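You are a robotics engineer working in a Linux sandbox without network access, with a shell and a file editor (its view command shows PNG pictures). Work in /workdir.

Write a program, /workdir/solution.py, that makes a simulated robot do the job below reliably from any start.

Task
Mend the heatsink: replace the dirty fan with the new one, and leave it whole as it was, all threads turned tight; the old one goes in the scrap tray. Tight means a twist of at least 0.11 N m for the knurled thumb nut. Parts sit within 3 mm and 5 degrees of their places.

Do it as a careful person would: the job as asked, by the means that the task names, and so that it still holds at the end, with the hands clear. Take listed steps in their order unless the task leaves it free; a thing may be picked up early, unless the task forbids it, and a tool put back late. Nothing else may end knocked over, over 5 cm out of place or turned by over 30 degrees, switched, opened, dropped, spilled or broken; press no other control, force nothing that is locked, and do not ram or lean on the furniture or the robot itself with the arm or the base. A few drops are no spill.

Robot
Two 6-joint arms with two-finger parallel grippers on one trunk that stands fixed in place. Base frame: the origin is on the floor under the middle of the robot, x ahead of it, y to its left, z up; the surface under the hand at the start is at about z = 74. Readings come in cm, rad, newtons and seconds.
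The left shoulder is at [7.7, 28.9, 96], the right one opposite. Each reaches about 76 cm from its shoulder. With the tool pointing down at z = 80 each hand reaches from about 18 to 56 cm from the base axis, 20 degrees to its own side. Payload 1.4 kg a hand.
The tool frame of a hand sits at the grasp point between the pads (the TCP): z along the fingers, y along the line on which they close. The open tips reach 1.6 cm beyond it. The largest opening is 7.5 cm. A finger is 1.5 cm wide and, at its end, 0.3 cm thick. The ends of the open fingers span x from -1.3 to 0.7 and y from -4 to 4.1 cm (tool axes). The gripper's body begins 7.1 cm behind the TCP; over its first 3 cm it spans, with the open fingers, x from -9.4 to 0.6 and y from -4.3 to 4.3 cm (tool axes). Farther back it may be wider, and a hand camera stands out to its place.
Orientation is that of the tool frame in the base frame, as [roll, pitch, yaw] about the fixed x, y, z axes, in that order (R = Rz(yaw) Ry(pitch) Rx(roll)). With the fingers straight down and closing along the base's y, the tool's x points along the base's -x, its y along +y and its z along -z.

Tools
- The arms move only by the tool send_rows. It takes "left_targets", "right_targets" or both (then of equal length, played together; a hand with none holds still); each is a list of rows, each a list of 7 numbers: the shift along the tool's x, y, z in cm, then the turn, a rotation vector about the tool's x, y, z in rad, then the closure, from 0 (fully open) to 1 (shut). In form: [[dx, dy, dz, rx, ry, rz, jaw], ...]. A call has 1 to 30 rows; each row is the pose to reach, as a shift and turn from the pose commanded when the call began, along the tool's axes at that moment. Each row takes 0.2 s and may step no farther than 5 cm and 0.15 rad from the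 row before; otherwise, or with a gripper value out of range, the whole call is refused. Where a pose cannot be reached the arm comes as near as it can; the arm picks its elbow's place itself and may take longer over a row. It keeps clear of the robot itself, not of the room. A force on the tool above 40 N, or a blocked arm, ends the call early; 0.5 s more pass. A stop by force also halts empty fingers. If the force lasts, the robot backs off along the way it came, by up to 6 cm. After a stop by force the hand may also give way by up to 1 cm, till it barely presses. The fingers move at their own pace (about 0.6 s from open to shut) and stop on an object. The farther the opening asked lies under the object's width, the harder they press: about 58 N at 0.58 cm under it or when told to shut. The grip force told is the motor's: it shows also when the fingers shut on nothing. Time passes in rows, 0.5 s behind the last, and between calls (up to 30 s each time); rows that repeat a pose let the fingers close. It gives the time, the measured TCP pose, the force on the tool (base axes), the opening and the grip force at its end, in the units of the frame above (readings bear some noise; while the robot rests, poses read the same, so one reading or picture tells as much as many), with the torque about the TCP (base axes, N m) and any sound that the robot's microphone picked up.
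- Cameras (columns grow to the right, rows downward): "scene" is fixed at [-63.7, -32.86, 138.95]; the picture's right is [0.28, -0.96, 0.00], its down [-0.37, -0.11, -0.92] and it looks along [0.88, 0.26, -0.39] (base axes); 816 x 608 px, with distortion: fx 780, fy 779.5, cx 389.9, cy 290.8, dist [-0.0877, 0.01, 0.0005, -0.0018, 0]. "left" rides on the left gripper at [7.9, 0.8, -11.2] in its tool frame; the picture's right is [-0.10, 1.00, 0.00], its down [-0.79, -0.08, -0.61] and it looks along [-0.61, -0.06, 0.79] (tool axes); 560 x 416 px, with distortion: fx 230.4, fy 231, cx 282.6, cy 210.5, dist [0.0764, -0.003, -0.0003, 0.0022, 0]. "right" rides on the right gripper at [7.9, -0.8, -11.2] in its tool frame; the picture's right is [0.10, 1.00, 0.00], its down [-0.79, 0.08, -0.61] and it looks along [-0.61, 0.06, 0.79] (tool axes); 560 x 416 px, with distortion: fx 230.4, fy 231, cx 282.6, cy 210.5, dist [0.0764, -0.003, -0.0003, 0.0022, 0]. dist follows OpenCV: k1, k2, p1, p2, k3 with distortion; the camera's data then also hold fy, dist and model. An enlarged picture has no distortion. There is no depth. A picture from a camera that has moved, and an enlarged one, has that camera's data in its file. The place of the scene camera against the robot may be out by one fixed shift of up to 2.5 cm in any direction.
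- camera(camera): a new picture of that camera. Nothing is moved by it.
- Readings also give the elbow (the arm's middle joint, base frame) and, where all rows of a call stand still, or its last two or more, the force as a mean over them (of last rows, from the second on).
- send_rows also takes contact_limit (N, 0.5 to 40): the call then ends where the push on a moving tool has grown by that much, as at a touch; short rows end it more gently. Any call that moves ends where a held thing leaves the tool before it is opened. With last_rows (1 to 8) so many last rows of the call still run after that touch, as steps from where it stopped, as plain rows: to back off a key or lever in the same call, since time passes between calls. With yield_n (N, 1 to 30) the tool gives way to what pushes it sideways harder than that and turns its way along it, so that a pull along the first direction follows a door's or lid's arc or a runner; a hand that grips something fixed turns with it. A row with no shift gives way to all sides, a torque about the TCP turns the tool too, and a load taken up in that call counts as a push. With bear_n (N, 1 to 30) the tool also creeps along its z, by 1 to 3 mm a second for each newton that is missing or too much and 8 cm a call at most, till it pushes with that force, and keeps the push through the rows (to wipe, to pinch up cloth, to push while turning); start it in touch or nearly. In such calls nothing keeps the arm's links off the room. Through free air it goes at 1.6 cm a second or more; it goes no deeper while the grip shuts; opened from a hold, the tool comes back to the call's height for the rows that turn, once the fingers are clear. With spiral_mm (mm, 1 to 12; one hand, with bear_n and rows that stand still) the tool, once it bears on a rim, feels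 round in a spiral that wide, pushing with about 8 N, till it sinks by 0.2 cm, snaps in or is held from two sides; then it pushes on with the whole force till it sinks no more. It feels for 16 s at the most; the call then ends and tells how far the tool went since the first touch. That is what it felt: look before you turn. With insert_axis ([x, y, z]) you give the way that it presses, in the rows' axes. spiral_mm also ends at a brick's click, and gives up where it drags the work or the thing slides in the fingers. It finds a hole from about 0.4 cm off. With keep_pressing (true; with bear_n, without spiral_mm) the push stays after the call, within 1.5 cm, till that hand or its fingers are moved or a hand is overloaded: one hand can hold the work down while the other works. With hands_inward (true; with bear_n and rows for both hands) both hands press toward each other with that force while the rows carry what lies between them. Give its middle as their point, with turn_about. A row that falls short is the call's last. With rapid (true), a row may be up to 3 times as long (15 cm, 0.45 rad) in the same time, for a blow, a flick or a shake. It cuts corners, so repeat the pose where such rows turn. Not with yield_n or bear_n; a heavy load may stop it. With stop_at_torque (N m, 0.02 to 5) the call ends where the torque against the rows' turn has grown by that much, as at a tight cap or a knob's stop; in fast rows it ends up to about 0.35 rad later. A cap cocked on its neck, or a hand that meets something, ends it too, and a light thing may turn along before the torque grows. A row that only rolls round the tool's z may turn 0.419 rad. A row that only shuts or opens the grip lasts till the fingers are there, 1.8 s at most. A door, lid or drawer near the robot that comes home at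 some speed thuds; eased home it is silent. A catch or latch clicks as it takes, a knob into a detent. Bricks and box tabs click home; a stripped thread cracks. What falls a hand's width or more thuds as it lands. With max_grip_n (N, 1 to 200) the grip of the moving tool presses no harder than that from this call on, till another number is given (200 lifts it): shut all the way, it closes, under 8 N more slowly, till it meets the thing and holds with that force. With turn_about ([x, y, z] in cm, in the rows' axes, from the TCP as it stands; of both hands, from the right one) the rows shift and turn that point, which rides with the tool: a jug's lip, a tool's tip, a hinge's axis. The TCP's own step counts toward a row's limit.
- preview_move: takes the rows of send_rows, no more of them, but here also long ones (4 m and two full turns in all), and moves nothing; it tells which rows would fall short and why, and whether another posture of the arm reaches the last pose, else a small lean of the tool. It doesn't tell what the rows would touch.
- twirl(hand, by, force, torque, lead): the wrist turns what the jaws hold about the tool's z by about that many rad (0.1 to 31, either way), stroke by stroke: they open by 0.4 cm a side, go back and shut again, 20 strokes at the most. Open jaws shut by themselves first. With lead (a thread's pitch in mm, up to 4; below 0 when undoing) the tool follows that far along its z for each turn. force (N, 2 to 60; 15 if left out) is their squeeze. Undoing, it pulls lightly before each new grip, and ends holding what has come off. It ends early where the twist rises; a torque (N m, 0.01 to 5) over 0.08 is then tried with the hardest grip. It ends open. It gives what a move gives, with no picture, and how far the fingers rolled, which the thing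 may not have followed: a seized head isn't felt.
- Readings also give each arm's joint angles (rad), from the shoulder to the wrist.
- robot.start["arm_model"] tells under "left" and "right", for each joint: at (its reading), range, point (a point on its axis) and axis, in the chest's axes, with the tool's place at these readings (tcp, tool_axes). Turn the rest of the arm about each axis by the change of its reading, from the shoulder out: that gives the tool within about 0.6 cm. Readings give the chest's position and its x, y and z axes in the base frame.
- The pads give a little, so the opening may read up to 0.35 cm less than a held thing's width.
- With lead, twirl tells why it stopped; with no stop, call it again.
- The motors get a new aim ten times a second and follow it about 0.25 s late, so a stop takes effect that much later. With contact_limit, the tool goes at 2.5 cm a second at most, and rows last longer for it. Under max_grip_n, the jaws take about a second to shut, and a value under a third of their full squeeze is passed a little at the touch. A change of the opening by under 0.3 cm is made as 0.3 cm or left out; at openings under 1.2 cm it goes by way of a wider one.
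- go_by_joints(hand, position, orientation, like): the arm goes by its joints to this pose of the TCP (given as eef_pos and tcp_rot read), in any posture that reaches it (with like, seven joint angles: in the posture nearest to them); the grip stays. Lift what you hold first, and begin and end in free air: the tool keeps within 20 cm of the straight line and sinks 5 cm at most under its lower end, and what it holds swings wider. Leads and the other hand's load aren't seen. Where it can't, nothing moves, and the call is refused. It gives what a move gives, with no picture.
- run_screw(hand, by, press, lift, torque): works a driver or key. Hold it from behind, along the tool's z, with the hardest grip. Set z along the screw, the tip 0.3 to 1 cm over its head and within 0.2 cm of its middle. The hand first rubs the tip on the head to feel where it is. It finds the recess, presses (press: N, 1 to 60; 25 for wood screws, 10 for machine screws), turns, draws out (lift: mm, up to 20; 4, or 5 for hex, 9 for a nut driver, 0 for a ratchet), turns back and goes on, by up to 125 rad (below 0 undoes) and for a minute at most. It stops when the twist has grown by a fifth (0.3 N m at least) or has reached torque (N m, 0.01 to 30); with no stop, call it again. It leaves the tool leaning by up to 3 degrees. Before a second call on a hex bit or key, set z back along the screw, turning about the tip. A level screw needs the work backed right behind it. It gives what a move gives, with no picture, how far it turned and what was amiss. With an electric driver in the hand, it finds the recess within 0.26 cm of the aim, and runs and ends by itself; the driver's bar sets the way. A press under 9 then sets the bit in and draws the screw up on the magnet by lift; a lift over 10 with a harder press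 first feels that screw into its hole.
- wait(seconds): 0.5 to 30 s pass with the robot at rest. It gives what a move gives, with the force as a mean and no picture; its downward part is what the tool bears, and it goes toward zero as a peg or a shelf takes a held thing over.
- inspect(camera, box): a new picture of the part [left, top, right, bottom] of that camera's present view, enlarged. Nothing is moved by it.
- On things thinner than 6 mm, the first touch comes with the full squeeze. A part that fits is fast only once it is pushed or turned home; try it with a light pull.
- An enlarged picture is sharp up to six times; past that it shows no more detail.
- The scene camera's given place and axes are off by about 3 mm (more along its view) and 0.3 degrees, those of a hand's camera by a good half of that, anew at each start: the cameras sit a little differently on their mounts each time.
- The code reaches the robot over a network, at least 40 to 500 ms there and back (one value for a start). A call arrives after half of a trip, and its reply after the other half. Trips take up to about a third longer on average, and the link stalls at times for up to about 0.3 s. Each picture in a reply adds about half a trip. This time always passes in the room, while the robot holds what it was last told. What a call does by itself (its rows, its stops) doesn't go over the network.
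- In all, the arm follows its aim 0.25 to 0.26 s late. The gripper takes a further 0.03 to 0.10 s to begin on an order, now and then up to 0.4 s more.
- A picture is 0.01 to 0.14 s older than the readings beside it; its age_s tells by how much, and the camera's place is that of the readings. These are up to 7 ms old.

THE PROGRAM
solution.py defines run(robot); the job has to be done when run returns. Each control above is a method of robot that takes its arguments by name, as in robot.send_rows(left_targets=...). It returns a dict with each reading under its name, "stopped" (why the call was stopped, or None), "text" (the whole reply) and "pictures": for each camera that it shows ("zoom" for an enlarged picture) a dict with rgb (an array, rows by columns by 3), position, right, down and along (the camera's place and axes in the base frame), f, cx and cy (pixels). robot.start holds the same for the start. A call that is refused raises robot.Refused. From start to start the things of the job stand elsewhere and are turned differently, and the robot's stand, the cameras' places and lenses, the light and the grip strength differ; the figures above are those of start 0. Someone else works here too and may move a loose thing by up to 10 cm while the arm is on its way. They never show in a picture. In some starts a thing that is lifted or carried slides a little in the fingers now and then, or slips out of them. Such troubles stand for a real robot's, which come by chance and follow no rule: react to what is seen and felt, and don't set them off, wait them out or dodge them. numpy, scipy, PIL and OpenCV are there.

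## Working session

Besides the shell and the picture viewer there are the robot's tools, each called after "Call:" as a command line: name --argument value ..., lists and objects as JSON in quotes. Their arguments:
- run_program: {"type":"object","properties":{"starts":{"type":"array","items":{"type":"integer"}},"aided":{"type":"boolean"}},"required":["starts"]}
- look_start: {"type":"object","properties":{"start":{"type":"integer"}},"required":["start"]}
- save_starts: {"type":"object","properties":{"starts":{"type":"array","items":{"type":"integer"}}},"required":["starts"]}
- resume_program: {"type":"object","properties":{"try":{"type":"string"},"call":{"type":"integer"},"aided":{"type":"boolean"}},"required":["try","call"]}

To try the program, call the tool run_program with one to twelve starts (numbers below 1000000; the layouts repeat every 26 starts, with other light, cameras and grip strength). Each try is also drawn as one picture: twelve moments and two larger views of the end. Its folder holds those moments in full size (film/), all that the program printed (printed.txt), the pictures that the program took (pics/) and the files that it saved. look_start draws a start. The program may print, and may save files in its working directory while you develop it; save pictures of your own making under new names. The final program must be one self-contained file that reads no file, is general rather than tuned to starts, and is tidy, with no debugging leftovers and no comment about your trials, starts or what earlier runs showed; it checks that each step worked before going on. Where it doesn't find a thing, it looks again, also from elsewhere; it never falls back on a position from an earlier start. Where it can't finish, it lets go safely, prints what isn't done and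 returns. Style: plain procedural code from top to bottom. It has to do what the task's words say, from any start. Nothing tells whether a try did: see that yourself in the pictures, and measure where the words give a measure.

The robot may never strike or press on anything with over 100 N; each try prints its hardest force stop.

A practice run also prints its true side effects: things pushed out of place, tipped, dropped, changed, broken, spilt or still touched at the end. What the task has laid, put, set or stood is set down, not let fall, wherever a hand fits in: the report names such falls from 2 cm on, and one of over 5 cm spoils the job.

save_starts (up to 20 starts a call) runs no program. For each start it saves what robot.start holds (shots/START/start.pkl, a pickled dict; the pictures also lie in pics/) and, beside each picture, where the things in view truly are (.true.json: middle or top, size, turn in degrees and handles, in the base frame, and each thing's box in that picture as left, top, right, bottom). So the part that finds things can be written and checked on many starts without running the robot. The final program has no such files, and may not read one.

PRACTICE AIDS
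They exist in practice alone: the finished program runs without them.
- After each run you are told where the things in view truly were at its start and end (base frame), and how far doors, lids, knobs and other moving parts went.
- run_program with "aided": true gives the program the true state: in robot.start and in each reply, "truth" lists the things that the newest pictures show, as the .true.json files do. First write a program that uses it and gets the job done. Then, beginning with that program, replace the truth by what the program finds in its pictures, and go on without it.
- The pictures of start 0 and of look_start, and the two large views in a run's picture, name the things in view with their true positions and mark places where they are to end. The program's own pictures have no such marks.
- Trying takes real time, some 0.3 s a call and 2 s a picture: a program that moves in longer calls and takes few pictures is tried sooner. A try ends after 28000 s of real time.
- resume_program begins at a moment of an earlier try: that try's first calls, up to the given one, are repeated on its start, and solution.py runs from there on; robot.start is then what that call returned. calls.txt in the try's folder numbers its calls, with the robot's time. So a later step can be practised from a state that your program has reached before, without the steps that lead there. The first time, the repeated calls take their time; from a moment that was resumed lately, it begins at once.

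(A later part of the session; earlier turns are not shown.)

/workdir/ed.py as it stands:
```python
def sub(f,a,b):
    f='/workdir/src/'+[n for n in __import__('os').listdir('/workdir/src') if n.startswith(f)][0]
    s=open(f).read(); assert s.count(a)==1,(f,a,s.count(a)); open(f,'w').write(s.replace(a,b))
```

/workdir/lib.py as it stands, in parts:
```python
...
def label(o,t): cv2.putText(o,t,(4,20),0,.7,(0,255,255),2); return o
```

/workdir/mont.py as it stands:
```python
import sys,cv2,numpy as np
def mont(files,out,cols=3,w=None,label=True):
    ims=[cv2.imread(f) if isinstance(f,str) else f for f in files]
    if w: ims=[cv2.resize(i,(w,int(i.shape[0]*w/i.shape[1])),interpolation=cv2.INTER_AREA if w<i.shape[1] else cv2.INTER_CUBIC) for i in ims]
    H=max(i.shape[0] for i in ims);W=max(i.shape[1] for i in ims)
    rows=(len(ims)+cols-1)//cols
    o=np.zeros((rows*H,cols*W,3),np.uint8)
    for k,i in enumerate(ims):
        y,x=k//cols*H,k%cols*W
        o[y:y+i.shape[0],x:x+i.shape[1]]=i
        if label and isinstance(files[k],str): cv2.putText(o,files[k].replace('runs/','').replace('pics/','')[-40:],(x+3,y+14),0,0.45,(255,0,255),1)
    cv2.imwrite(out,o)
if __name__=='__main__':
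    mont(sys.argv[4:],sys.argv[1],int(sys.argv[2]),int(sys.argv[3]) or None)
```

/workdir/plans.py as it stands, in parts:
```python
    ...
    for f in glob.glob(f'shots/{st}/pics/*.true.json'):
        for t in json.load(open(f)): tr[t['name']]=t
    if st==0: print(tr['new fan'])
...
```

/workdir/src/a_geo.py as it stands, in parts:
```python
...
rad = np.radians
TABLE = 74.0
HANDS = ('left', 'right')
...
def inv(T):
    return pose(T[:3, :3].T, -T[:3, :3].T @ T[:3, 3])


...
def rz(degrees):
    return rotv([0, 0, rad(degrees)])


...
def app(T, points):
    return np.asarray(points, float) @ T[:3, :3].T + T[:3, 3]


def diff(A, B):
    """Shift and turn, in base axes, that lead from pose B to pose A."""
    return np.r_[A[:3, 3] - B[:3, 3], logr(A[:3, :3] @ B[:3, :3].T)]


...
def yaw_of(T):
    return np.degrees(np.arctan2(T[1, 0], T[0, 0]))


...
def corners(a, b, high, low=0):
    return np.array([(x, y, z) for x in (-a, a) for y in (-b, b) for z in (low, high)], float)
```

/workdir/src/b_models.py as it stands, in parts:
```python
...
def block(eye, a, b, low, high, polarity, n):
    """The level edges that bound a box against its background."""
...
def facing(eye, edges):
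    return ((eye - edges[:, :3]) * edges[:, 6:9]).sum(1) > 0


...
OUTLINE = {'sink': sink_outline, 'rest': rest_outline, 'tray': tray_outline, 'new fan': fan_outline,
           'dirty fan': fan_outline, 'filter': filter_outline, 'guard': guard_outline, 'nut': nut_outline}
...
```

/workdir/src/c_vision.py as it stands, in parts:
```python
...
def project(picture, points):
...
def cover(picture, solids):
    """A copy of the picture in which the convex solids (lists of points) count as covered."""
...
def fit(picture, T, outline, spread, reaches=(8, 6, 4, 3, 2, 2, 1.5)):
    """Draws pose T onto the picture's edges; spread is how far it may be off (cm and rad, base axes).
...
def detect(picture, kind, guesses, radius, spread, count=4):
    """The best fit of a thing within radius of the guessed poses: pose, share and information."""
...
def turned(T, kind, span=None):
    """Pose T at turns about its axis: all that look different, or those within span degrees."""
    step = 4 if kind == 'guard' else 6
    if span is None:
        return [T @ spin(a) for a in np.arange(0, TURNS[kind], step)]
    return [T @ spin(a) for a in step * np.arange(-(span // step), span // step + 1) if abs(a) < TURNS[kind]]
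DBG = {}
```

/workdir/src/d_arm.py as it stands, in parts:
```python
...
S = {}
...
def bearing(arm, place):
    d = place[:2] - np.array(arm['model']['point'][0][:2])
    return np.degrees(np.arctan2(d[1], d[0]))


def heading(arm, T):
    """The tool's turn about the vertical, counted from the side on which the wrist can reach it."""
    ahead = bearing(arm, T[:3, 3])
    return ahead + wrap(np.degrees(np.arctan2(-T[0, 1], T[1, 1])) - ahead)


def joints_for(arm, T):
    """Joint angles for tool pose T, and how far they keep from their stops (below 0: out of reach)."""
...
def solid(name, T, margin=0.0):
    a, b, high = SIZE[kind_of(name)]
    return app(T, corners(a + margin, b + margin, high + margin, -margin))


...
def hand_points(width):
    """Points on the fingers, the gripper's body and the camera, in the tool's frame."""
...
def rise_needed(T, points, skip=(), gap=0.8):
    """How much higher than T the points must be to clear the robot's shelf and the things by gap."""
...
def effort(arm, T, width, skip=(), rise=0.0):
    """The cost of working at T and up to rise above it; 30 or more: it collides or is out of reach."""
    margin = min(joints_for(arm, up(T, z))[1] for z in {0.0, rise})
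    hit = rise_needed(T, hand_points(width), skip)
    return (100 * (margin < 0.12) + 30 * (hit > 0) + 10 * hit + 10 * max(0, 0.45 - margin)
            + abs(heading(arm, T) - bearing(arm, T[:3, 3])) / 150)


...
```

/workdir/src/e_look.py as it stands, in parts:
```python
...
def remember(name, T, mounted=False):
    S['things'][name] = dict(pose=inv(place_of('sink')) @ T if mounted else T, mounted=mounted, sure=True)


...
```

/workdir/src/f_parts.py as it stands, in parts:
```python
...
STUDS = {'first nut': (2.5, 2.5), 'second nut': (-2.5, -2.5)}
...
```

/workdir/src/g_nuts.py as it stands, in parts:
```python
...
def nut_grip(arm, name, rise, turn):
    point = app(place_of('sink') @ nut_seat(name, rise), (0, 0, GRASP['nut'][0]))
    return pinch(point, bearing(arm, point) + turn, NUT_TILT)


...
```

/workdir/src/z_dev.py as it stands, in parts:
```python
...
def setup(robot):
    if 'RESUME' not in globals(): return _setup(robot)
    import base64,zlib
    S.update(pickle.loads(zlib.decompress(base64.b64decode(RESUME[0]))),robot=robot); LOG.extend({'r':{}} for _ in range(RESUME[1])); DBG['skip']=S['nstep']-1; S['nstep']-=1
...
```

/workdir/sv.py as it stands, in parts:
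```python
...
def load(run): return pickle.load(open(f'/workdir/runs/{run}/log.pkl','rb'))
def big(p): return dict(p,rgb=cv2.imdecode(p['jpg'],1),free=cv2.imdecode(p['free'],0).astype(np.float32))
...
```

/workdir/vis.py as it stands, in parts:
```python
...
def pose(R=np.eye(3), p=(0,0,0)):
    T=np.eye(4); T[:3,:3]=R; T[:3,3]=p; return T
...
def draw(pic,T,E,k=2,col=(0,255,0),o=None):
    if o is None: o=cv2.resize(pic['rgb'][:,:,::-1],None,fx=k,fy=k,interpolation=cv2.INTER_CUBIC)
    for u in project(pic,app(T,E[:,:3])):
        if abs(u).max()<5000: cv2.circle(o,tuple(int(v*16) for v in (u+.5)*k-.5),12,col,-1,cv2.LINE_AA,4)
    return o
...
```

```bash
cd /workdir; cat src/h_job.py src/z_dev.py; cat lib.py ed.py notes.py calls.py rs.py sv.py; ls shots/0/pics; python3 -c "
import json
d=json.load(open('shots/0/pics/000_scene.true.json'));print(json.dumps(d)[:2500])"
```

```text
# ---------------------------------------------------------------- the job

def recover():
    """After a mishap: notes a load that has gone, opens empty hands and lifts the hands a little."""
    call('wait', seconds=0.5)
    for arm in (S[hand] for hand in HANDS):
        name = arm['load']
        if name and not holds(arm, name):
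            remember(name, where(arm) @ arm['held'])
            S['things'][name]['sure'], arm['load'] = False, None
        if not arm['load'] and arm['width'] == 0:
            jaws(arm, min(7.5, arm['opening'] + 2))
        if where(arm)[2, 3] < TABLE + 15:
            send(arm, [up(arm['command'], 3.0)], 0.5)


def attempt(step, *arguments):
    for tries in range(7):
        try:
            if tries:
                recover()
            return step(*arguments)
        except RuntimeError as trouble:
            if tries == 6 or 'nowhere' in str(trouble) and tries > 1:
                raise
            DBG['mishap']()
            print('Trying again:', trouble)


def note_stack():
    for name in ('dirty fan', 'filter', 'guard', *STUDS):
        S['things'][name] = dict(pose=pose(p=(*STUDS.get(name, (0, 0)), SEAT[kind_of(name)])), mounted=True, sure=True)
    survey(['sink', 'rest', 'tray', 'new fan'])


def withdraw(arm):
    """Sets down whatever the hand still holds and takes the hand out of the way."""
    try:
        if arm['load']:
            attempt(lay, arm['load'], None, free_places(arm['load']))
        attempt(park, arm)
    except (RuntimeError, S['robot'].Refused) as trouble:
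        print('The %s hand could not withdraw: %s.' % (arm['name'], trouble))


def run(robot):
    setup(robot)
    square = (0, 90, 180, 270)
    steps = [('find the things', note_stack),
             ('take off the first nut', take_off_nut, 'first nut'),
             ('take off the second nut', take_off_nut, 'second nut'),
             ('lay the guard aside', lay, 'guard', 'rest', [(0, pose(rz(a), (0, 4, 1.0))) for a in square]),
             ('lay the filter aside', lay, 'filter', 'rest', [(0, pose(rz(a), (0, -4, 1.2))) for a in square]),
             ('scrap the dirty fan', lay, 'dirty fan', 'tray', [(0, pose(rz(a), (0, 0, 0.4))) for a in square]),
             ('mount the new fan', mount, 'new fan'),
             ('mount the filter', mount, 'filter'),
             ('mount the guard', mount, 'guard'),
             ('tighten the first nut', put_on_nut, 'first nut'),
             ('tighten the second nut', put_on_nut, 'second nut')]
    del steps[:DBG.get('skip', 0)]
    try:
        while steps:
            DBG['step'](steps[0][0])
            attempt(*steps[0][1:])
            steps.pop(0)
    except (RuntimeError, robot.Refused) as trouble:
        print('Giving up: %s. Not done: %s.' % (trouble, ', '.join(step[0] for step in steps)))
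    for hand in HANDS:
        withdraw(S[hand])


# dev hooks
import pickle,traceback,time
np.set_printoptions(precision=2,suppress=True,linewidth=200)
LOG=[]; NOTES=[]; T0=time.time()
def say(*a): NOTES.append(f"[{len(LOG)}] "+' '.join(f'{x:.2f}' if isinstance(x,float) else str(x) for x in a))
_call=call
def call(control,**kw):
    r=_call(control,**kw); LOG.append(dict(name=control,kw=kw,r={k:v for k,v in r.items() if k not in ('pictures','text')},cmd={h:S[h]['command'] for h in HANDS})); return r
def _small(p): return dict({k:v for k,v in p.items() if k not in('rgb','free')},jpg=cv2.imencode('.jpg',p['rgb'],[1,96])[1],free=cv2.imencode('.png',np.uint8(p['free']))[1])
_sight_of=sight_of
def sight_of(arm,name,expected,*a,**k):
    r=_sight_of(arm,name,expected,*a,**k); p,T,sh=DBG['sight']
    LOG[-1].setdefault('sights',[]).append(dict(pic=_small(p),name=name,T=T,share=sh,expected=expected,tool=where(arm)))
    if r is None or not ('nut' in name and S['things'][name]['mounted']): say('  sight',name,'held' if arm['load']==name else '',float(sh),diff(T,expected)*[10,10,10,57,57,57])
    return r
_sink_in=sink_in
def sink_in(arm,raw,*a):
    r=_sink_in(arm,raw,*a)
    if r is None or DBG['sink']<.85: say('  sink share',DBG['sink'],DBG['stack'])
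    LOG[-1].setdefault('sights',[]).append(dict(pic=_small(develop(arm,raw)),name='sink',T=r[0] if r else place_of('sink'),share=DBG['sink'],stack=DBG.get('stack'),E=stack_outline(app(inv(place_of('sink')),(where(arm)@arm['mount'])[:3,3])).astype(np.float16)))
    return r
_learn=learn
def learn(arm,*a):
    _learn(arm,*a); m,s=DBG['learn']
    if s>15 or not arm['trained']: say('  learn',arm['name'],m*[10,10,10,57,57,57],float(s))
_choose=choose
def choose(name,base,goals):
    try: return _choose(name,base,goals)
    finally:
        p=DBG['plan']
        if len(p)>1:
            T=on_base(base,p[3])@p[2]; say('  plan',name,float(p[0]),p[1]['name'],'tilt',int(180-lean_of(p[2])),'turn',int(heading(p[1],T)-bearing(p[1],T[:3,3])),'goal',p[3][:3,3],int(yaw_of(p[3])))
DBG['mishap']=lambda: say('MISHAP',traceback.format_exc().strip().split('\n')[-1][14:150],'@',' '.join(f.name for f in traceback.extract_tb(__import__('sys').exc_info()[2])[1:]))
def _hunt(name,p,T,sh):
    say('  hunt',name,float(sh),T[:3,3],int(lean_of(T))); LOG[-1].setdefault('sights',[]).append(dict(pic=_small(p),name=name,T=T,share=sh))
DBG['hunt']=_hunt
def _step(t):
    S['nstep']=S.get('nstep',0)+1
    say('STEP',t,int(time.time()-T0),LOG[-1]['r'].get('clock') if LOG else 0)
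    pickle.dump({k:v for k,v in S.items() if k not in('robot','picture')},open('ck%d.pkl'%len(LOG),'wb'))
DBG['step']=_step
DBG['peck']=lambda part,goal: say('  peck',(part[:3,3]-[*goal[:2,3],STUD_TIP])*10,diff(part,goal)[3:]*57,'hover',DBG['hover'][:3]*10)
DBG['stroke']=lambda rise: say('  stroke',DBG['rise']*10,DBG['sight'][2],min(S['left']['twist'],S['right']['twist']),max(S['left']['twist'],S['right']['twist']))
DBG['lift']=lambda g: say('  lift',float(g))
DBG['twist']=lambda i,t: say('  twist',float(i),np.array(t))
_setup=setup
def setup(robot):
    if 'RESUME' not in globals(): return _setup(robot)
    import base64,zlib
    S.update(pickle.loads(zlib.decompress(base64.b64decode(RESUME[0]))),robot=robot); LOG.extend({'r':{}} for _ in range(RESUME[1])); DBG['skip']=S['nstep']-1; S['nstep']-=1
_run=run
def run(robot):
    t0=time.time()
    try: _run(robot)
    except Exception as e: say('CRASH',traceback.format_exc()[-900:]); print('CRASH',repr(e))
    finally:
        say('END',time.time()-t0,time.process_time())
        open('notes.txt','w').write('\n'.join(NOTES)+'\n'); pickle.dump(dict(start=robot.start,log=LOG),open('log.pkl','wb'))
import pickle,glob,sys
for f in sorted(glob.glob('/workdir/src/[a-h]_*.py')): exec(compile(open(f).read(),f,'exec'))
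np.set_printoptions(precision=2,suppress=True,linewidth=200)
from mont import mont
def draw(pic,T,outline,o=None,k=1.5,inl=None):
    if o is None:
        im=pic['rgb'][:,:,::-1]; im=(255*(im/255.)**.7).astype(np.uint8)
        o=cv2.resize(im,None,fx=k,fy=k,interpolation=cv2.INTER_CUBIC)
    uv=visible(pic,T,outline)[1]
    for i,u in enumerate(uv):
        col=(0,255,0) if inl is None or len(inl)!=len(uv) or inl[i] else (255,0,255)
        cv2.circle(o,tuple(int(v*16) for v in (u+.5)*k-.5),16,col,-1,cv2.LINE_AA,4)
    return o
def label(o,t): cv2.putText(o,t,(4,20),0,.7,(0,255,255),2); return o
def sub(f,a,b):
    f='/workdir/src/'+[n for n in __import__('os').listdir('/workdir/src') if n.startswith(f)][0]
    s=open(f).read(); assert s.count(a)==1,(f,a,s.count(a)); open(f,'w').write(s.replace(a,b))
# python3 nt.py RUNPREFIX [pattern] : short notes
import sys,glob,re
for d in sorted(glob.glob('runs/'+sys.argv[1]+'*')):
    print('==',d)
    for l in open(d+'/notes.txt'):
        if re.search(sys.argv[2] if len(sys.argv)>2 else 'STEP|MISHAP|CRASH|Error|END|lift|peck|twist|sight|plan',l): print(re.sub(r' +',' ',l.rstrip())[:170])
from sv import *
L=load(sys.argv[1])['log']
for i in range(int(sys.argv[2]),int(sys.argv[3])+1):
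    l=L[i-1]; r=l['r']; kw=l['kw']
    h='left' if 'left_targets' in kw or kw.get('hand')=='left' else 'right' if 'right_targets' in kw or kw.get('hand')=='right' else None
    if h: print(i,l['name'],h,len(kw.get(h+'_targets',[])),'pos',r[h+'_eef_pos'],'cmd',l['cmd'][h][:3,3],'j',np.array(r[h+'_joint angles']),'o',r[h+'_opening'],'F',r[h+'_wrist_force'],r['stopped'] or '',[(k[:22],v) for k,v in r.items() if 'reach' in k or 'sound' in k] or '')
    else: print(i,l['name'],kw)
# python3 rs.py RUN call : builds solution.py that resumes at that checkpoint
import sys,pickle,zlib,base64,os,numpy as np
os.system('sh mk.sh'); S=pickle.load(open(f'runs/{sys.argv[1]}/ck{sys.argv[2]}.pkl','rb'))
for h in ('left','right'): S[h]['lens']=dict(S[h]['lens'],rgb=np.zeros_like(S[h]['lens']['rgb']))
open('solution.py','a').write('RESUME=(%r,%s)\n'%(base64.b64encode(zlib.compress(pickle.dumps(S))).decode(),sys.argv[2]))
# python3 sv.py RUN cols call[:k] ...   draws the logged sights
from lib import *
def load(run): return pickle.load(open(f'/workdir/runs/{run}/log.pkl','rb'))
def big(p): return dict(p,rgb=cv2.imdecode(p['jpg'],1),free=cv2.imdecode(p['free'],0).astype(np.float32))
if __name__=='__main__':
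    ims=[]
    for a in sys.argv[2:]:
        if '_' in a: L=load(a)['log']; run=a; continue
        for s in L[int(a)-1].get('sights',[]):
            p=big(s['pic']); f=OUTLINE[kind_of(s['name'])] if 'E' not in s else (lambda eye:s['E'].astype(float)); fit(p,s['T'],f,[1e-4]*6,(1.5,))
            o=draw(p,s['T'],f,inl=DBG.get('inl'),k=1); o[p['free']<.5]//=2; ims.append(label(o,f"{run[:3]} {a} {s['name']} {s['share']:.2f}"))
    mont(ims,'m1.png',int(sys.argv[1]))
000_left.json
000_left.png
000_left.true.json
000_right.json
000_right.png
000_right.true.json
000_scene.json
000_scene.png
000_scene.true.json
{"time_s": 0.0, "things": [{"name": "new fan", "centre": [20.5, -9.7, 75.2], "size": [6.0, 6.0, 2.5], "yaw": -87.0, "tilt": 0, "foot_top_z": [74.0, 76.5]}, {"name": "dust filter", "centre": [38.2, -1.4, 82.6], "size": [6.0, 6.0, 0.7], "yaw": -135.0, "tilt": 0, "foot_top_z": [82.3, 83.0], "box": [355, 345, 407, 373]}, {"name": "wire guard", "centre": [38.2, -1.4, 83.4], "size": [5.9, 5.9, 0.8], "yaw": -135.0, "tilt": 0, "foot_top_z": [83.0, 83.8], "box": [356, 344, 406, 368]}, {"name": "knurled thumb nut", "centre": [38.2, 2.1, 84.1], "size": [1.8, 1.8, 2.0], "yaw": -135.0, "tilt": 0, "foot_top_z": [83.1, 85.1], "box": [352, 337, 364, 353]}, {"name": "knurled thumb nut", "centre": [38.2, -4.9, 84.1], "size": [1.8, 1.8, 2.0], "yaw": -135.0, "tilt": 0, "foot_top_z": [83.1, 85.1], "box": [397, 344, 409, 359]}, {"name": "dirty fan", "centre": [38.2, -1.4, 81.0], "size": [6.0, 6.0, 2.5], "yaw": -135.0, "tilt": 0, "foot_top_z": [79.8, 82.3], "box": [355, 357, 407, 387]}, {"name": "cool scrap", "top": [49.8, 13.1, 74.4], "size": [12.4, 11.4], "yaw": -135.0}, {"name": "ribbed parts rest", "centre": [33.6, -19.4, 74.6], "size": [9.0, 18.0, 1.2], "yaw": -135.0, "tilt": 0, "foot_top_z":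 [74.0, 75.2], "box": [447, 413, 510, 443]}, {"name": "copper heatsink", "centre": [38.2, -1.4, 78.9], "size": [16.0, 13.0, 9.8], "yaw": -135.0, "tilt": 0, "foot_top_z": [74.0, 83.8], "box": [322, 368, 443, 427]}, {"name": "brown parts box lid flap", "centre": [20.5, -24.0, 74.1], "handles": [[21.5, -23.1, 74.1]], "moves": "turns", "axis": [0.71, -0.71, 0.0], "pivot": [19.0, -25.5, 74.1], "now": 0.0, "shut_open": [90.0, 0.0]}, {"name": "scrap tray", "centre": [49.8, 13.1, 75.7], "size": [13.0, 12.0, 3.5], "yaw": -135.0, "tilt": 0, "foot_top_z": [74.0, 77.5], "box": [276, 322, 366, 382]}, {"name": "brown parts box lid", "centre": [14.0, -30.6, 74.1], "moves": "turns", "axis": [0.71, -0.71, 0.0], "pivot": [8.9, -35.6, 74.1], "now": 0.0, "shut_open": [90.0, 0.0]}, {"name": "brown parts box right lid wing", "centre": [21.7, -37.9, 74.1], "handles": [[23.7, -38.1, 74.1]], "moves": "turns", "axis": [-0.71, -0.71, 0.0], "pivot": [20.1, -36.7, 74.1], "now": 0.0, "shut_open": [90.0, 0.0]}, {"name": "leaflet", "centre": [58.7, -33.9, 87.3], "size": [42.0, 19.3, 26.5], "yaw": -141.0, "tilt": 0, "foot_top_z": [74.0, 100.5], "box": [489, 198, 742, 452]}, {"name": "brown parts box right back ear", "centre": [15.4, -45.7, 74.1], "handles": [[16.6, -43.9, 74.1]], "moves": "turns", "axis": [0.71, -0.71,
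```

```bash
cd /workdir; sed -i "s/for t in json.load(open(f)): tr/for t in json.load(open(f))['things']: tr/" plans.py; sed -i "/if st==0: print/d" plans.py; time python3 plans.py; ls runs | tail -20; nproc; free -g; df -h /workdir | tail -1; python3 sv.py 2 026_start1 292 2>&1 | tail -3
```

```text
0 [38.2 -1.4] gua 0.9 r t7 | fil 0.8 r t7 | dir 0.8 l t7 | new 2.8 r t10 | fil 0.8 r t7 | gua 0.9 r t7 ['2.0', '2.0']
1 [48.8  9.2] gua 2.0 l t30 | fil 1.0 l t16 | dir 1.8 l t24 | new 4.4 l t7 | fil 1.0 l t16 | gua 2.0 l t30 ['3.8', '2.0']
2 [48.8  9.2] gua 2.0 l t30 | fil 1.0 l t7 | dir 1.8 l t24 | new 1.5 l t7 | fil 1.0 l t16 | gua 2.0 l t30 ['3.8', '2.0']
3 [41.7 -4.9] gua 1.0 r t7 | fil 0.9 r t7 | dir 1.0 l t16 | new 3.8 l t7 | fil 0.9 r t7 | gua 1.0 r t7 ['142.4', '2.0']
4 [ 48.8 -12. ] gua 1.1 r t7 | fil 1.1 r t7 | dir 2.4 l t37 | new 0.8 r t7 | fil 1.1 r t7 | gua 1.1 r t7 ['142.4', '142.4']
5 [45.3 -1.4] gua 1.0 r t7 | fil 0.9 r t7 | dir 1.4 l t16 | new 1.6 r t16 | fil 0.9 r t7 | gua 1.0 r t7 ['142.4', '2.4']
6 [38.2 -1.4] gua 0.9 r t7 | fil 0.8 r t7 | dir 0.8 l t7 | new 21.4 r t16 | fil 0.8 r t7 | gua 0.9 r t7 ['2.0', '2.0']
7 [38.2 -1.4] gua 0.9 r t7 | fil 0.8 r t7 | dir 0.8 l t7 | new 2.9 r t10 | fil 0.8 r t7 | gua 0.9 r t7 ['2.0', '2.0']
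8 [41.7  2.1] gua 0.8 r t7 | fil 0.7 r t7 | dir 0.9 l t7 | new 1.3 r t7 | fil 0.7 r t7 | gua 0.8 r t7 ['2.0', '2.0']
9 [45.3 -8.5] gua 1.0 r t7 | fil 1.0 r t7 | dir 1.6 l t24 | new 1.3 r t7 | fil 1.0 r t7 | gua 1.0 r t7 ['142.4', '142.4']
10 [45.3  5.7] gua 1.6 r t24 | fil 1.0 l t16 | dir 1.2 l t16 | new 1.2 l t7 | fil 1.0 l t16 | gua 1.6 r t24 ['2.4', '2.0']
11 [ 48.8 -12. ] gua 1.1 r t7 | fil 1.1 r t7 | dir 2.4 l t37 | new 20.9 r t7 | fil 1.1 r t7 | gua 1.1 r t7 ['142.4', '142.4']
12 [38.2 -1.4] gua 0.9 r t7 | fil 0.8 r t7 | dir 0.8 l t7 | new 2.4 l t10 | fil 0.8 r t7 | gua 0.9 r t7 ['2.0', '2.0']
13 [45.3 -8.5] gua 1.0 r t7 | fil 1.0 r t7 | dir 1.6 l t24 | new 1.3 r t7 | fil 1.0 r t7 | gua 1.0 r t7 ['142.4', '142.4']
14 [45.3  5.7] gua 1.6 r t24 | fil 1.0 l t16 | dir 1.2 l t16 | new 0.8 l t7 | fil 1.0 l t16 | gua 1.6 r t24 ['2.4', '2.0']
15 [ 45.3 -15.6] gua 1.0 r t7 | fil 1.1 r t7 | dir 2.4 l t37 | new 1.7 r t0 | fil 1.1 r t7 | gua 1.0 r t7 ['142.4', '142.4']
16 [38.2 -1.4] gua 0.9 r t7 | fil 0.8 r t7 | dir 0.8 l t7 | new 5.4 l t10 | fil 0.8 r t7 | gua 0.9 r t7 ['2.0', '2.0']
17 [45.3 -1.4] gua 0.9 r t7 | fil 0.9 r t7 | dir 1.4 l t16 | new 1.5 r t7 | fil 0.9 r t7 | gua 1.0 r t7 ['142.4', '2.4']
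18 [ 41.7 -12. ] gua 1.0 r t7 | fil 1.0 r t7 | dir 1.6 l t24 | new 22.3 r t10 | fil 1.0 r t7 | gua 1.0 r t7 ['142.4', '142.4']
19 [45.3 -1.4] gua 1.0 r t7 | fil 0.9 r t7 | dir 1.4 l t16 | new 1.4 l t16 | fil 0.9 r t7 | gua 1.0 r t7 ['142.4', '2.4']
20 [45.3 -8.5] gua 1.0 r t7 | fil 1.0 r t7 | dir 1.6 l t24 | new 0.8 r t7 | fil 1.0 r t7 | gua 1.0 r t7 ['142.4', '142.4']
21 [38.2 -1.4] gua 0.9 r t7 | fil 0.8 r t7 | dir 0.8 l t7 | new 2.6 l t10 | fil 0.8 r t7 | gua 0.9 r t7 ['2.0', '2.0']
22 [45.3  5.7] gua 1.6 r t24 | fil 1.0 l t16 | dir 1.2 l t16 | new 1.6 l t7 | fil 1.0 l t16 | gua 1.6 r t24 ['2.4', '2.0']
23 [ 45.3 -15.5] gua 1.0 r t7 | fil 1.1 r t7 | dir 2.4 l t37 | new 0.9 r t7 | fil 1.1 r t7 | gua 1.0 r t7 ['142.4', '142.4']
24 [ 41.7 -12. ] gua 1.0 r t7 | fil 1.0 r t7 | dir 1.6 l t24 | new 1.3 r t7 | fil 1.0 r t7 | gua 1.0 r t7 ['142.4', '142.4']
25 [41.7 -4.9] gua 1.0 r t7 | fil 0.9 r t7 | dir 1.0 l t16 | new 5.6 l t10 | fil 0.9 r t7 | gua 1.0 r t7 ['142.4', '2.0']
014_start3
015_start3
016_start3
017_start3
018_start3
019_start1
019_start20
020_start1
020_start3
021_start1
021_start3
022_start1
022_start3
023_start1
023_start10
023_start20
023_start3
024_start1
025_start1
026_start1
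2
               total        used        free      shared  buff/cache   available
Mem:               3           0           3           0           0           3
Swap:              0           0           0
/dev/vda        252G  3.9G   78G   5% /
real	2m45.990s
user	2m43.129s
sys	0m0.209s
```

```bash
cd /workdir; cat > t1.py <<'E'
from lib import *
import json
class R: pass
for st in (3,4):
    r=R(); r.start=pickle.load(open(f'shots/{st}/start.pkl','rb')); S.clear(); setup(r)
    tr={}
    for f in glob.glob(f'shots/{st}/pics/*.true.json'):
        for t in json.load(open(f))['things']: tr[t['name']]=t
    def P(n): t=tr[n]; return pose(rz(t['yaw']),(*t['centre'][:2],TABLE))
    H=P('copper heatsink'); remember('sink',H)
    print(np.array(S['left']['model']['range']),np.array(S['right']['model']['range']))
    for n in STUDS:
        for h in HANDS:
            for a in (-100,0,100):
                T=nut_grip(S[h],n,0,a); j,m=joints_for(S[h],T); print(st,n,h,a,j,round(m,2),round(effort(S[h],T,3.6,('sink',),2),1),rise_needed(T,hand_points(3.6),('sink',)))
E
python3 t1.py
```

```text
[[-2.58  3.02]
 [-1.54  2.06]
 [ 0.    0.  ]
 [ 0.03  3.05]
 [-1.54  1.54]
 [ 0.03  3.11]
 [-2.06  2.06]] [[-2.58  3.02]
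 [-1.54  2.06]
 [ 0.    0.  ]
 [ 0.03  3.05]
 [-1.54  1.54]
 [ 0.03  3.11]
 [-2.06  2.06]]
3 first nut left -100 [ 0.83  1.17  0.5   1.51  1.35 -1.74] -1.0 115.2 0.0
3 first nut left 0 [0.82 1.15 0.52 1.24 1.57 0.  ] 0.29 114.5 0.0
3 first nut left 100 [0.82 1.2  0.44 1.55 1.79 1.74] -1.0 115.2 0.0
3 first nut right -100 [ 0.54  0.63  1.45  1.1   1.79 -4.54] -2.48 130.0 0.0
3 first nut right 0 [ 0.54  0.58  1.55  0.79  1.57 -0.  ] 0.91 0.0 0.0
3 first nut right 100 [0.55 0.63 1.45 1.1  1.35 4.54] -3.72 142.4 0.0
3 second nut left -100 [ 0.73  0.9   1.    1.29  1.35 -1.74] 0.32 2.0 0.0
3 second nut left 0 [0.72 0.82 1.15 0.95 1.57 0.  ] 0.67 0.0 0.0
3 second nut left 100 [0.71 0.9  1.   1.29 1.79 1.74] 0.47 1.7 0.0
3 second nut right -100 [ 0.67  0.81  1.15  1.22  1.79 -4.54] -2.48 130.0 0.0
3 second nut right 0 [ 0.68  0.74  1.29  0.89  1.57 -0.  ] 0.75 0.0 0.0
3 second nut right 100 [0.68 0.81 1.15 1.22 1.35 4.54] -3.72 142.4 0.0
[[-2.58  3.02]
 [-1.54  2.06]
 [ 0.    0.  ]
 [ 0.03  3.05]
 [-1.54  1.54]
 [ 0.03  3.11]
 [-2.06  2.06]] [[-2.58  3.02]
 [-1.54  2.06]
 [ 0.    0.  ]
 [ 0.03  3.05]
 [-1.54  1.54]
 [ 0.03  3.11]
 [-2.06  2.06]]
4 first nut left -100 [ 0.82  1.32  0.27  1.59  1.35 -1.69] -1.0 115.2 0.0
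4 first nut left 0 [0.81 1.35 0.2  1.37 1.57 0.03] -1.0 114.5 0.0
4 first nut left 100 [0.8  1.36 0.17 1.65 1.79 1.79] -1.0 115.2 0.0
4 first nut right -100 [ 0.32  0.78  1.2   1.2   1.79 -4.54] -2.48 130.0 0.0
4 first nut right 0 [0.33 0.71 1.33 0.88 1.57 0.  ] 0.78 0.0 0.0
4 first nut right 100 [0.33 0.78 1.2  1.2  1.35 4.54] -3.72 142.4 0.0
4 second nut left -100 [ 0.74  1.45 -0.04  1.77  1.35 -1.74] -1.0 115.2 0.0
4 second nut left 0 [ 0.73  1.47 -0.09  1.53  1.57  0.  ] -1.0 114.5 0.0
4 second nut left 100 [ 0.73  1.49 -0.12  1.81  1.79  1.75] -1.0 115.2 0.0
4 second nut right -100 [ 0.46  0.92  0.95  1.31  1.79 -4.54] -2.48 130.0 0.0
4 second nut right 0 [0.47 0.83 1.11 0.97 1.57 0.  ] 0.65 0.0 0.0
4 second nut right 100 [0.47 0.92 0.96 1.31 1.35 4.54] -3.72 142.4 0.0
```

View /workdir/m1.png

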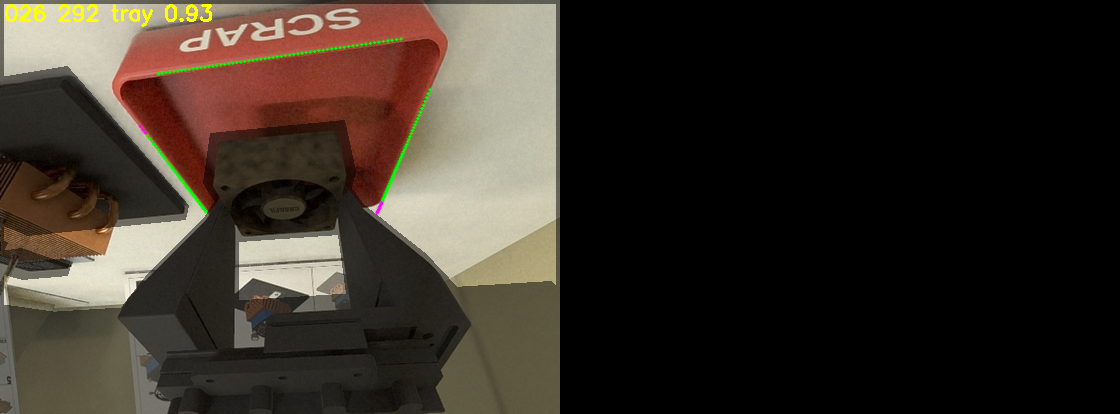

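```bash
cd /workdir; python3 -c "
from lib import *
s=pickle.load(open('shots/3/start.pkl','rb'))
for h in HANDS:
    m=s['arm_model'][h]; print(h); print(np.array(m['axis'])); print(m['at']); print(np.array(m['point']))
L=pickle.load(open('runs/023_start3/log.pkl','rb'))
for h in HANDS:
    m=L['start']['arm_model'][h]; print(h); print(np.array(m['axis'])[[0,6]]); print(m['at'])
"; python3 calls.py 023_start3 40 52
```

```text
left
[[ 0.    0.   -1.  ]
 [ 0.52  0.85  0.  ]
 [ 0.    0.    0.  ]
 [ 0.52  0.85  0.  ]
 [ 0.52  0.85  0.  ]
 [ 0.85 -0.52  0.  ]
 [ 0.    0.    1.  ]]
[0.54751, 0.28449, 0.00017, 1.47952, 1.37689, 1.56696, 0.54576]
[[ 6.   30.   -4.09]
 [ 7.71 28.96  0.  ]
 [ 7.71 28.96  0.  ]
 [14.03 25.1  25.34]
 [35.55 11.98 26.52]
 [38.92  9.93 19.12]
 [35.55 11.97 15.59]]
right
[[ 0.    0.    1.  ]
 [-0.47  0.88  0.  ]
 [ 0.    0.    0.  ]
 [-0.47  0.88  0.  ]
 [-0.47  0.88  0.  ]
 [-0.88 -0.47 -0.01]
 [ 0.    0.01 -1.  ]]
[0.48782, 0.18134, 0.0, 1.6071, 1.34792, 1.56329, 0.48852]
[[  6.   -30.    -4.09]
 [  7.77 -29.06   0.  ]
 [  7.77 -29.06   0.  ]
 [ 11.97 -26.83  25.97]
 [ 34.24 -15.01  26.54]
 [ 37.77 -13.14  19.16]
 [ 34.28 -14.96  15.61]]
left
[[ 0.  0. -1.]
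 [ 0.  0.  1.]]
[0.54751, 0.28449, 0.00017, 1.47952, 1.37689, 1.56696, 0.54576]
right
[[ 0.    0.    1.  ]
 [ 0.    0.01 -1.  ]]
[0.48782, 0.18134, 0.0, 1.6071, 1.34792, 1.56329, 0.48852]
40 send_rows left 5 pos [41.8, -0.61, 86.38] cmd [41.81 -0.61 87.37] j [ 0.71  0.91  0.    0.95  1.34  1.32 -1.71] o 3.64 F [1.1, -0.8, 0.5]  
41 inspect {'camera': 'left', 'box': [188, 0, 430, 203]}
42 send_rows left 2 pos [41.83, -0.59, 85.95] cmd [41.81 -0.62 86.07] j [ 0.71  0.91  0.    0.97  1.33  1.32 -1.71] o 3.64 F [-1.2, 1.1, 0.5]  
43 send_rows left 1 pos [41.83, -0.6, 85.86] cmd [41.8  -0.62 85.7 ] j [ 0.71  0.91  0.    0.96  1.33  1.32 -1.71] o 1.68 F [-2.5, 1.9, 0.4]  
44 send_rows left 26 pos [41.74, -1.19, 85.86] cmd [41.8  -0.62 85.7 ] j [0.7  0.93 0.   0.94 1.34 1.77 1.77] o 1.68 F [-7.4, 5.8, 0.0]  
45 send_rows left 1 pos [41.74, -1.25, 85.91] cmd [41.85 -1.31 85.68] j [0.7  0.93 0.   0.94 1.34 1.77 1.78] o 3.57 F [-1.3, 0.9, -0.4]  
46 send_rows left 28 pos [41.84, -0.75, 87.6] cmd [41.85 -1.31 85.68] j [ 0.71  0.91  0.    0.9   1.39  1.32 -1.71] o 3.57 F [6.9, -4.8, 0.3]  
47 send_rows left 5 pos [41.77, -0.63, 86.27] cmd [41.81 -0.6  87.39] j [ 0.71  0.91  0.    0.95  1.34  1.32 -1.71] o 3.57 F [0.5, -0.5, 0.8]  
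48 inspect {'camera': 'left', 'box': [186, 0, 432, 203]}
49 send_rows left 2 pos [41.79, -0.62, 86.19] cmd [41.81 -0.61 86.09] j [ 0.71  0.91  0.    0.95  1.34  1.32 -1.71] o 3.57 F [-0.9, 0.8, -0.2]  
50 send_rows left 2 pos [41.97, -0.58, 85.94] cmd [41.86 -0.55 85.87] j [ 0.71  0.92  0.    0.95  1.34  1.32 -1.71] o 3.57 F [5.3, -3.5, 1.3]  
51 send_rows left 1 pos [41.91, -0.55, 85.61] cmd [41.93 -0.46 85.71] j [ 0.7   0.92  0.    0.96  1.33  1.31 -1.71] o 1.68 F [-0.6, 0.3, -0.3]  
52 send_rows left 26 pos [41.71, -1.37, 85.72] cmd [41.93 -0.46 85.71] j [0.7  0.93 0.   0.93 1.35 1.77 1.77] o 1.68 F [5.8, -4.6, 1.5]  
```

```bash
cd /workdir; python3 - <<'E'
from ed import sub
sub('d',"""    ahead = bearing(arm, T[:3, 3])
    joints = np.array([rad(ahead), 0.6, 1.3, 1.2, 1.57, rad(heading(arm, T) - ahead)])""","""    ahead, sense = bearing(arm, T[:3, 3]), arm['model']['axis'][0][2]
    joints = np.array([sense * rad(ahead), 0.6, 1.3, 1.2, 1.57, sense * rad(ahead - heading(arm, T))])""")
sub('d',"""    middle = [0.5 if arm['name'] == 'right' else -0.5, 0.7, 1.2, 1.3, 1.57, 0]
""","""    middle = [0.5, 0.7, 1.2, 1.3, 1.57, 0]
""")
E
cat > t2.py <<'E'
from sv import *
import glob
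ims=[]
for run in sorted(glob.glob('runs/02*')):
    try: L=load(run[5:])['log']
    except Exception as e: continue
    for i,l in enumerate(L):
        for s in l.get('sights',[]):
            if s['name'] in('tray','rest') and 'expected' in s:
                p=big(s['pic']); f=OUTLINE[s['name']]
                T,sh,_=fit(p,s['expected'],f,(0.5, 0.5, 0.2, 0.002, 0.002, 0.03))
                print(run,i+1,s['name'],round(sh,2),diff(T,s['expected'])[:3],round(s['share'],2),diff(s['T'],s['expected'])[:3])
                o=draw(p,T,f,inl=DBG.get('inl'),k=1); o[p['free']<.5]//=2; ims.append(label(o,f"{run[5:8]} {i+1} {sh:.2f}"))
mont(ims[-9:],'m1.png',3)
E
python3 t2.py
```

```text
runs/024_start1 248 rest 1.0 [ 0.35 -0.2   0.12] 0.99 [ 0.36 -0.2   0.12]
runs/024_start1 268 rest 0.95 [-0.19 -0.19 -0.06] 0.0 [0. 0. 0.]
runs/025_start1 247 rest 0.99 [ 0.41 -0.13  0.12] 1.0 [ 0.42 -0.13  0.11]
runs/025_start1 270 rest 0.97 [-0.19 -0.19 -0.06] 0.74 [-0.14 -0.14  0.06]
runs/025_start1 279 rest 0.88 [-0.2  -0.2   0.01] 0.74 [-0.17 -0.17  0.09]
runs/025_start1 288 rest 0.34 [-0.16 -0.17  0.28] 0.76 [-0.15 -0.13  0.19]
runs/025_start1 297 rest 0.73 [-0.17 -0.17  0.28] 0.77 [-0.25 -0.26  0.04]
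runs/025_start1 306 rest 0.78 [-0.18 -0.18  0.4 ] 0.77 [-0.26 -0.25  0.18]
runs/025_start1 315 rest 0.78 [-0.16 -0.16  0.34] 0.79 [-0.23 -0.21  0.17]
runs/026_start1 249 rest 0.98 [ 0.35 -0.18  0.13] 0.98 [ 0.35 -0.18  0.13]
runs/026_start1 272 rest 1.0 [-0.23 -0.23 -0.1 ] 1.0 [-0.23 -0.23 -0.1 ]
runs/026_start1 292 tray 0.64 [ 0.06  0.16 -0.11] 0.93 [ 0.89 -0.68 -0.12]
```

View /workdir/m1.png

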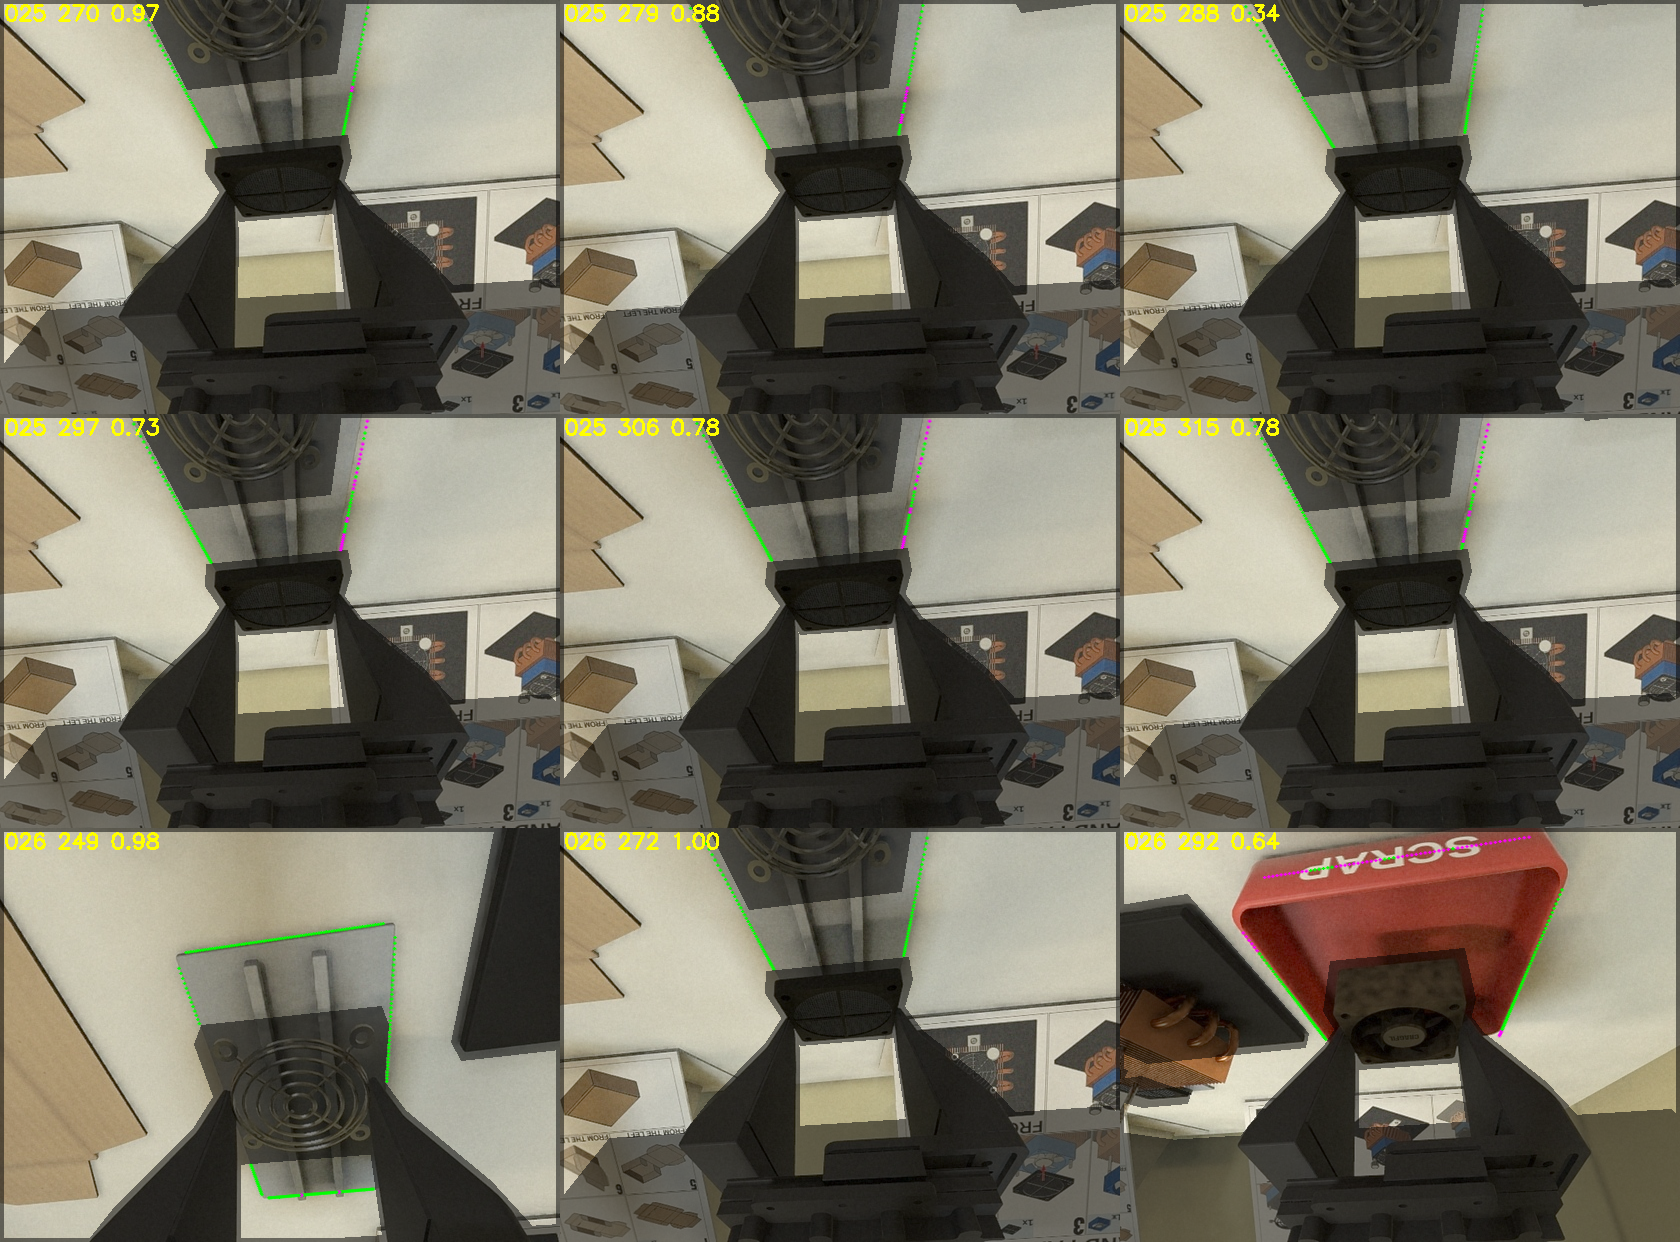

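```bash
cd /workdir; cat > t2.py <<'E'
from lib import *
import glob
for f in sorted(glob.glob('runs/02[0-3]*/ck*.pkl')):
    s=pickle.load(open(f,'rb'))
    if s['nstep']!=2: continue
    t=s['things']; K=inv(t['sink']['pose'])
    print(f,[(n,(K@t[n]['pose'])[:2,3],round(yaw_of(K@t[n]['pose']))) for n in ('tray','rest')])
E
python3 t2.py; python3 - <<'E'
from sv import *
L=load('026_start1')['log']; s=L[291]['sights'][0]; p=big(s['pic']); 
print(s['expected'][:3,3],p['camera'][:3,3])
o=cv2.resize(p['rgb'][:,:,::-1],None,fx=2,fy=2,interpolation=cv2.INTER_CUBIC)
for T,c in ((s['expected'],(0,255,0)),):
  for z in (0,3.5):
    P=app(T,[(6.5,6,z),(6.5,-6,z),(-6.5,-6,z),(-6.5,6,z),(6.5,6,z)])
    pts=np.vstack([np.linspace(a,b,20) for a,b in zip(P,P[1:])]); uv=project(p,pts)*2
    cv2.polylines(o,[uv.astype(np.int32)],False,c if z else (255,0,0),1)
cv2.imwrite('m1.png',o)
E
```

```text
[60.53 22.88 74.  ] [52.84 31.89 87.04]Traceback (most recent call last):
  File "/workdir/t2.py", line 5, in <module>
    if s['nstep']!=2: continue
       ~^^^^^^^^^
KeyError: 'nstep'
```

View /workdir/m1.png

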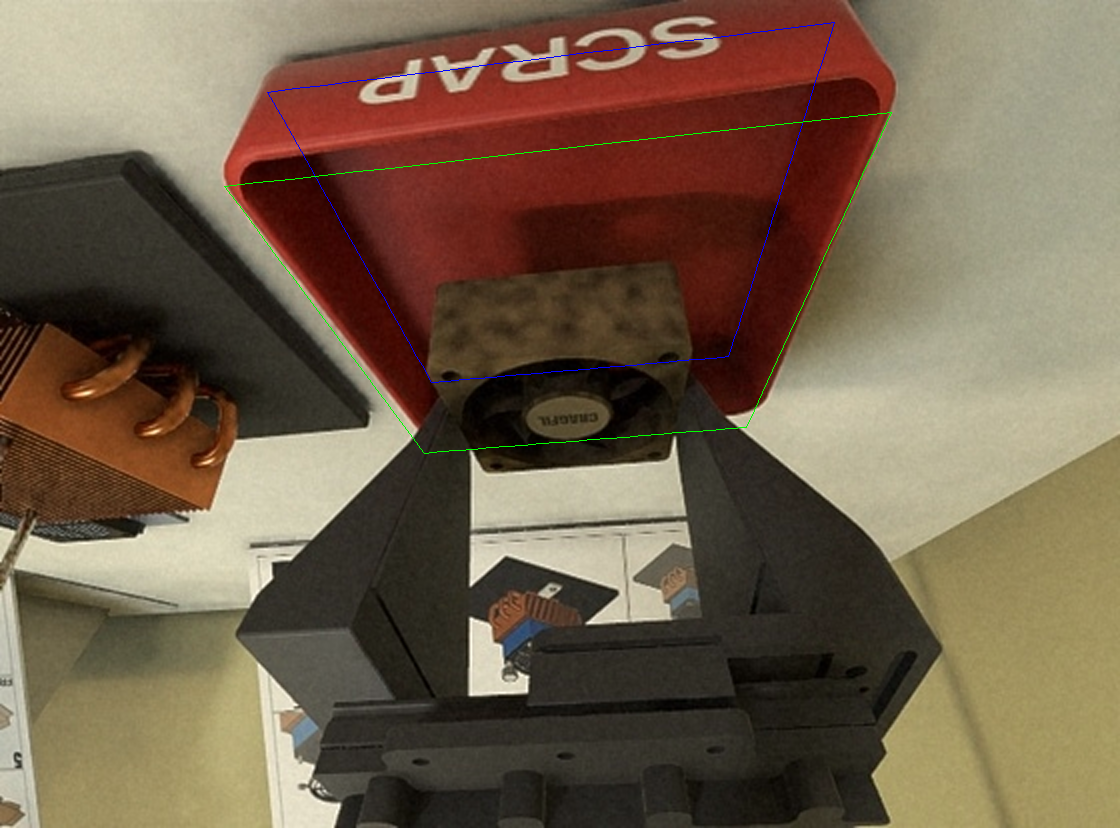

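```bash
cd /workdir; python3 - <<'E'
from ed import sub
sub('b',"""    return block(eye, 6.5, 6, 0.3, 3.5, 1, 60)
""","""    rim = block(eye, 6.2, 5.7, 3.5, 3.5, 0, 20)
    return np.vstack([block(eye, 6.5, 6, 0.3, 3.5, 1, 60), rim[facing(eye, rim)]])
""")
E
cat > t2.py <<'E'
from sv import *
import glob
ims=[]
L=load('026_start1')['log']; s=L[291]['sights'][0]; p=big(s['pic'])
T,sh,_=detect(p,'tray',turned(s['expected'],'tray',12),2.5,(0.5, 0.5, 0.2, 0.002, 0.002, 0.03)); print(sh,diff(T,s['expected']),DBG['scores'])
fit(p,T,tray_outline,[1e-4]*6,(1.5,)); ims.append(label(draw(p,T,tray_outline,inl=DBG['inl'],k=1),'%.2f'%sh))
for run in ('023_start1','023_start3','023_start10','023_start20'):
    L=load(run)['log']
    for i,l in enumerate(L[:22]):
        if l['name']=='camera' and 'sights' in l:
            s=l['sights'][0]; p=big(s['pic']); sink=s['T']
            p=cover(p,[solid('sink', sink, 0.3), app(sink, corners(3.5, 3.5, 11.3))])
            T,sh,_=detect(p,'tray',turned(pose(p=(42,0,TABLE)),'tray'),34,.6*np.array([1,1,1,.03,.03,.2]))
            print(run,i+1,round(sh,2),(inv(sink)@T)[:3,3],round(yaw_of(inv(sink)@T)))
            if sh>.5: fit(p,T,tray_outline,[1e-4]*6,(1.5,)); ims.append(label(draw(p,T,tray_outline,inl=DBG['inl'],k=1),'%.2f'%sh))
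mont(ims[:9],'m1.png',3)
E
python3 t2.py
```

```text
0.8296703296703297 [ 0.89 -0.68 -0.12  0.    0.    0.03] [np.float32(0.47884607), np.float32(0.40550563), np.float32(0.40121612), np.float32(0.321183)]
023_start1 5 0.96 [18.7   1.97 -0.27] 0
023_start1 10 0.0 [-12.35  -1.74  -0.59] -43
023_start1 12 0.88 [18.74  1.45 -0.27] -2
023_start1 14 0.0 [-11.06  -2.21   0.02] -44
023_start3 5 0.92 [18.79  1.56 -0.7 ] 0
023_start3 10 0.99 [19.    2.04 -0.48] 0
023_start3 12 0.93 [18.85  1.83 -0.43] 0
023_start3 14 0.99 [18.84  1.95 -0.35] 0
023_start10 5 0.75 [18.12  2.26  0.21] 2
023_start10 10 0.0 [-8.49 -3.43 -1.18] -46
023_start10 12 0.77 [18.73  1.47 -0.2 ] -3
023_start10 14 0.0 [-7.65 -2.15 -0.2 ] -45
023_start20 5 0.94 [18.71  1.74 -0.61] 1
023_start20 10 0.97 [19.26  2.02 -0.61] 0
023_start20 12 0.94 [18.74  1.99 -0.14] 1
023_start20 14 0.86 [18.96  1.88 -0.44] 0
```

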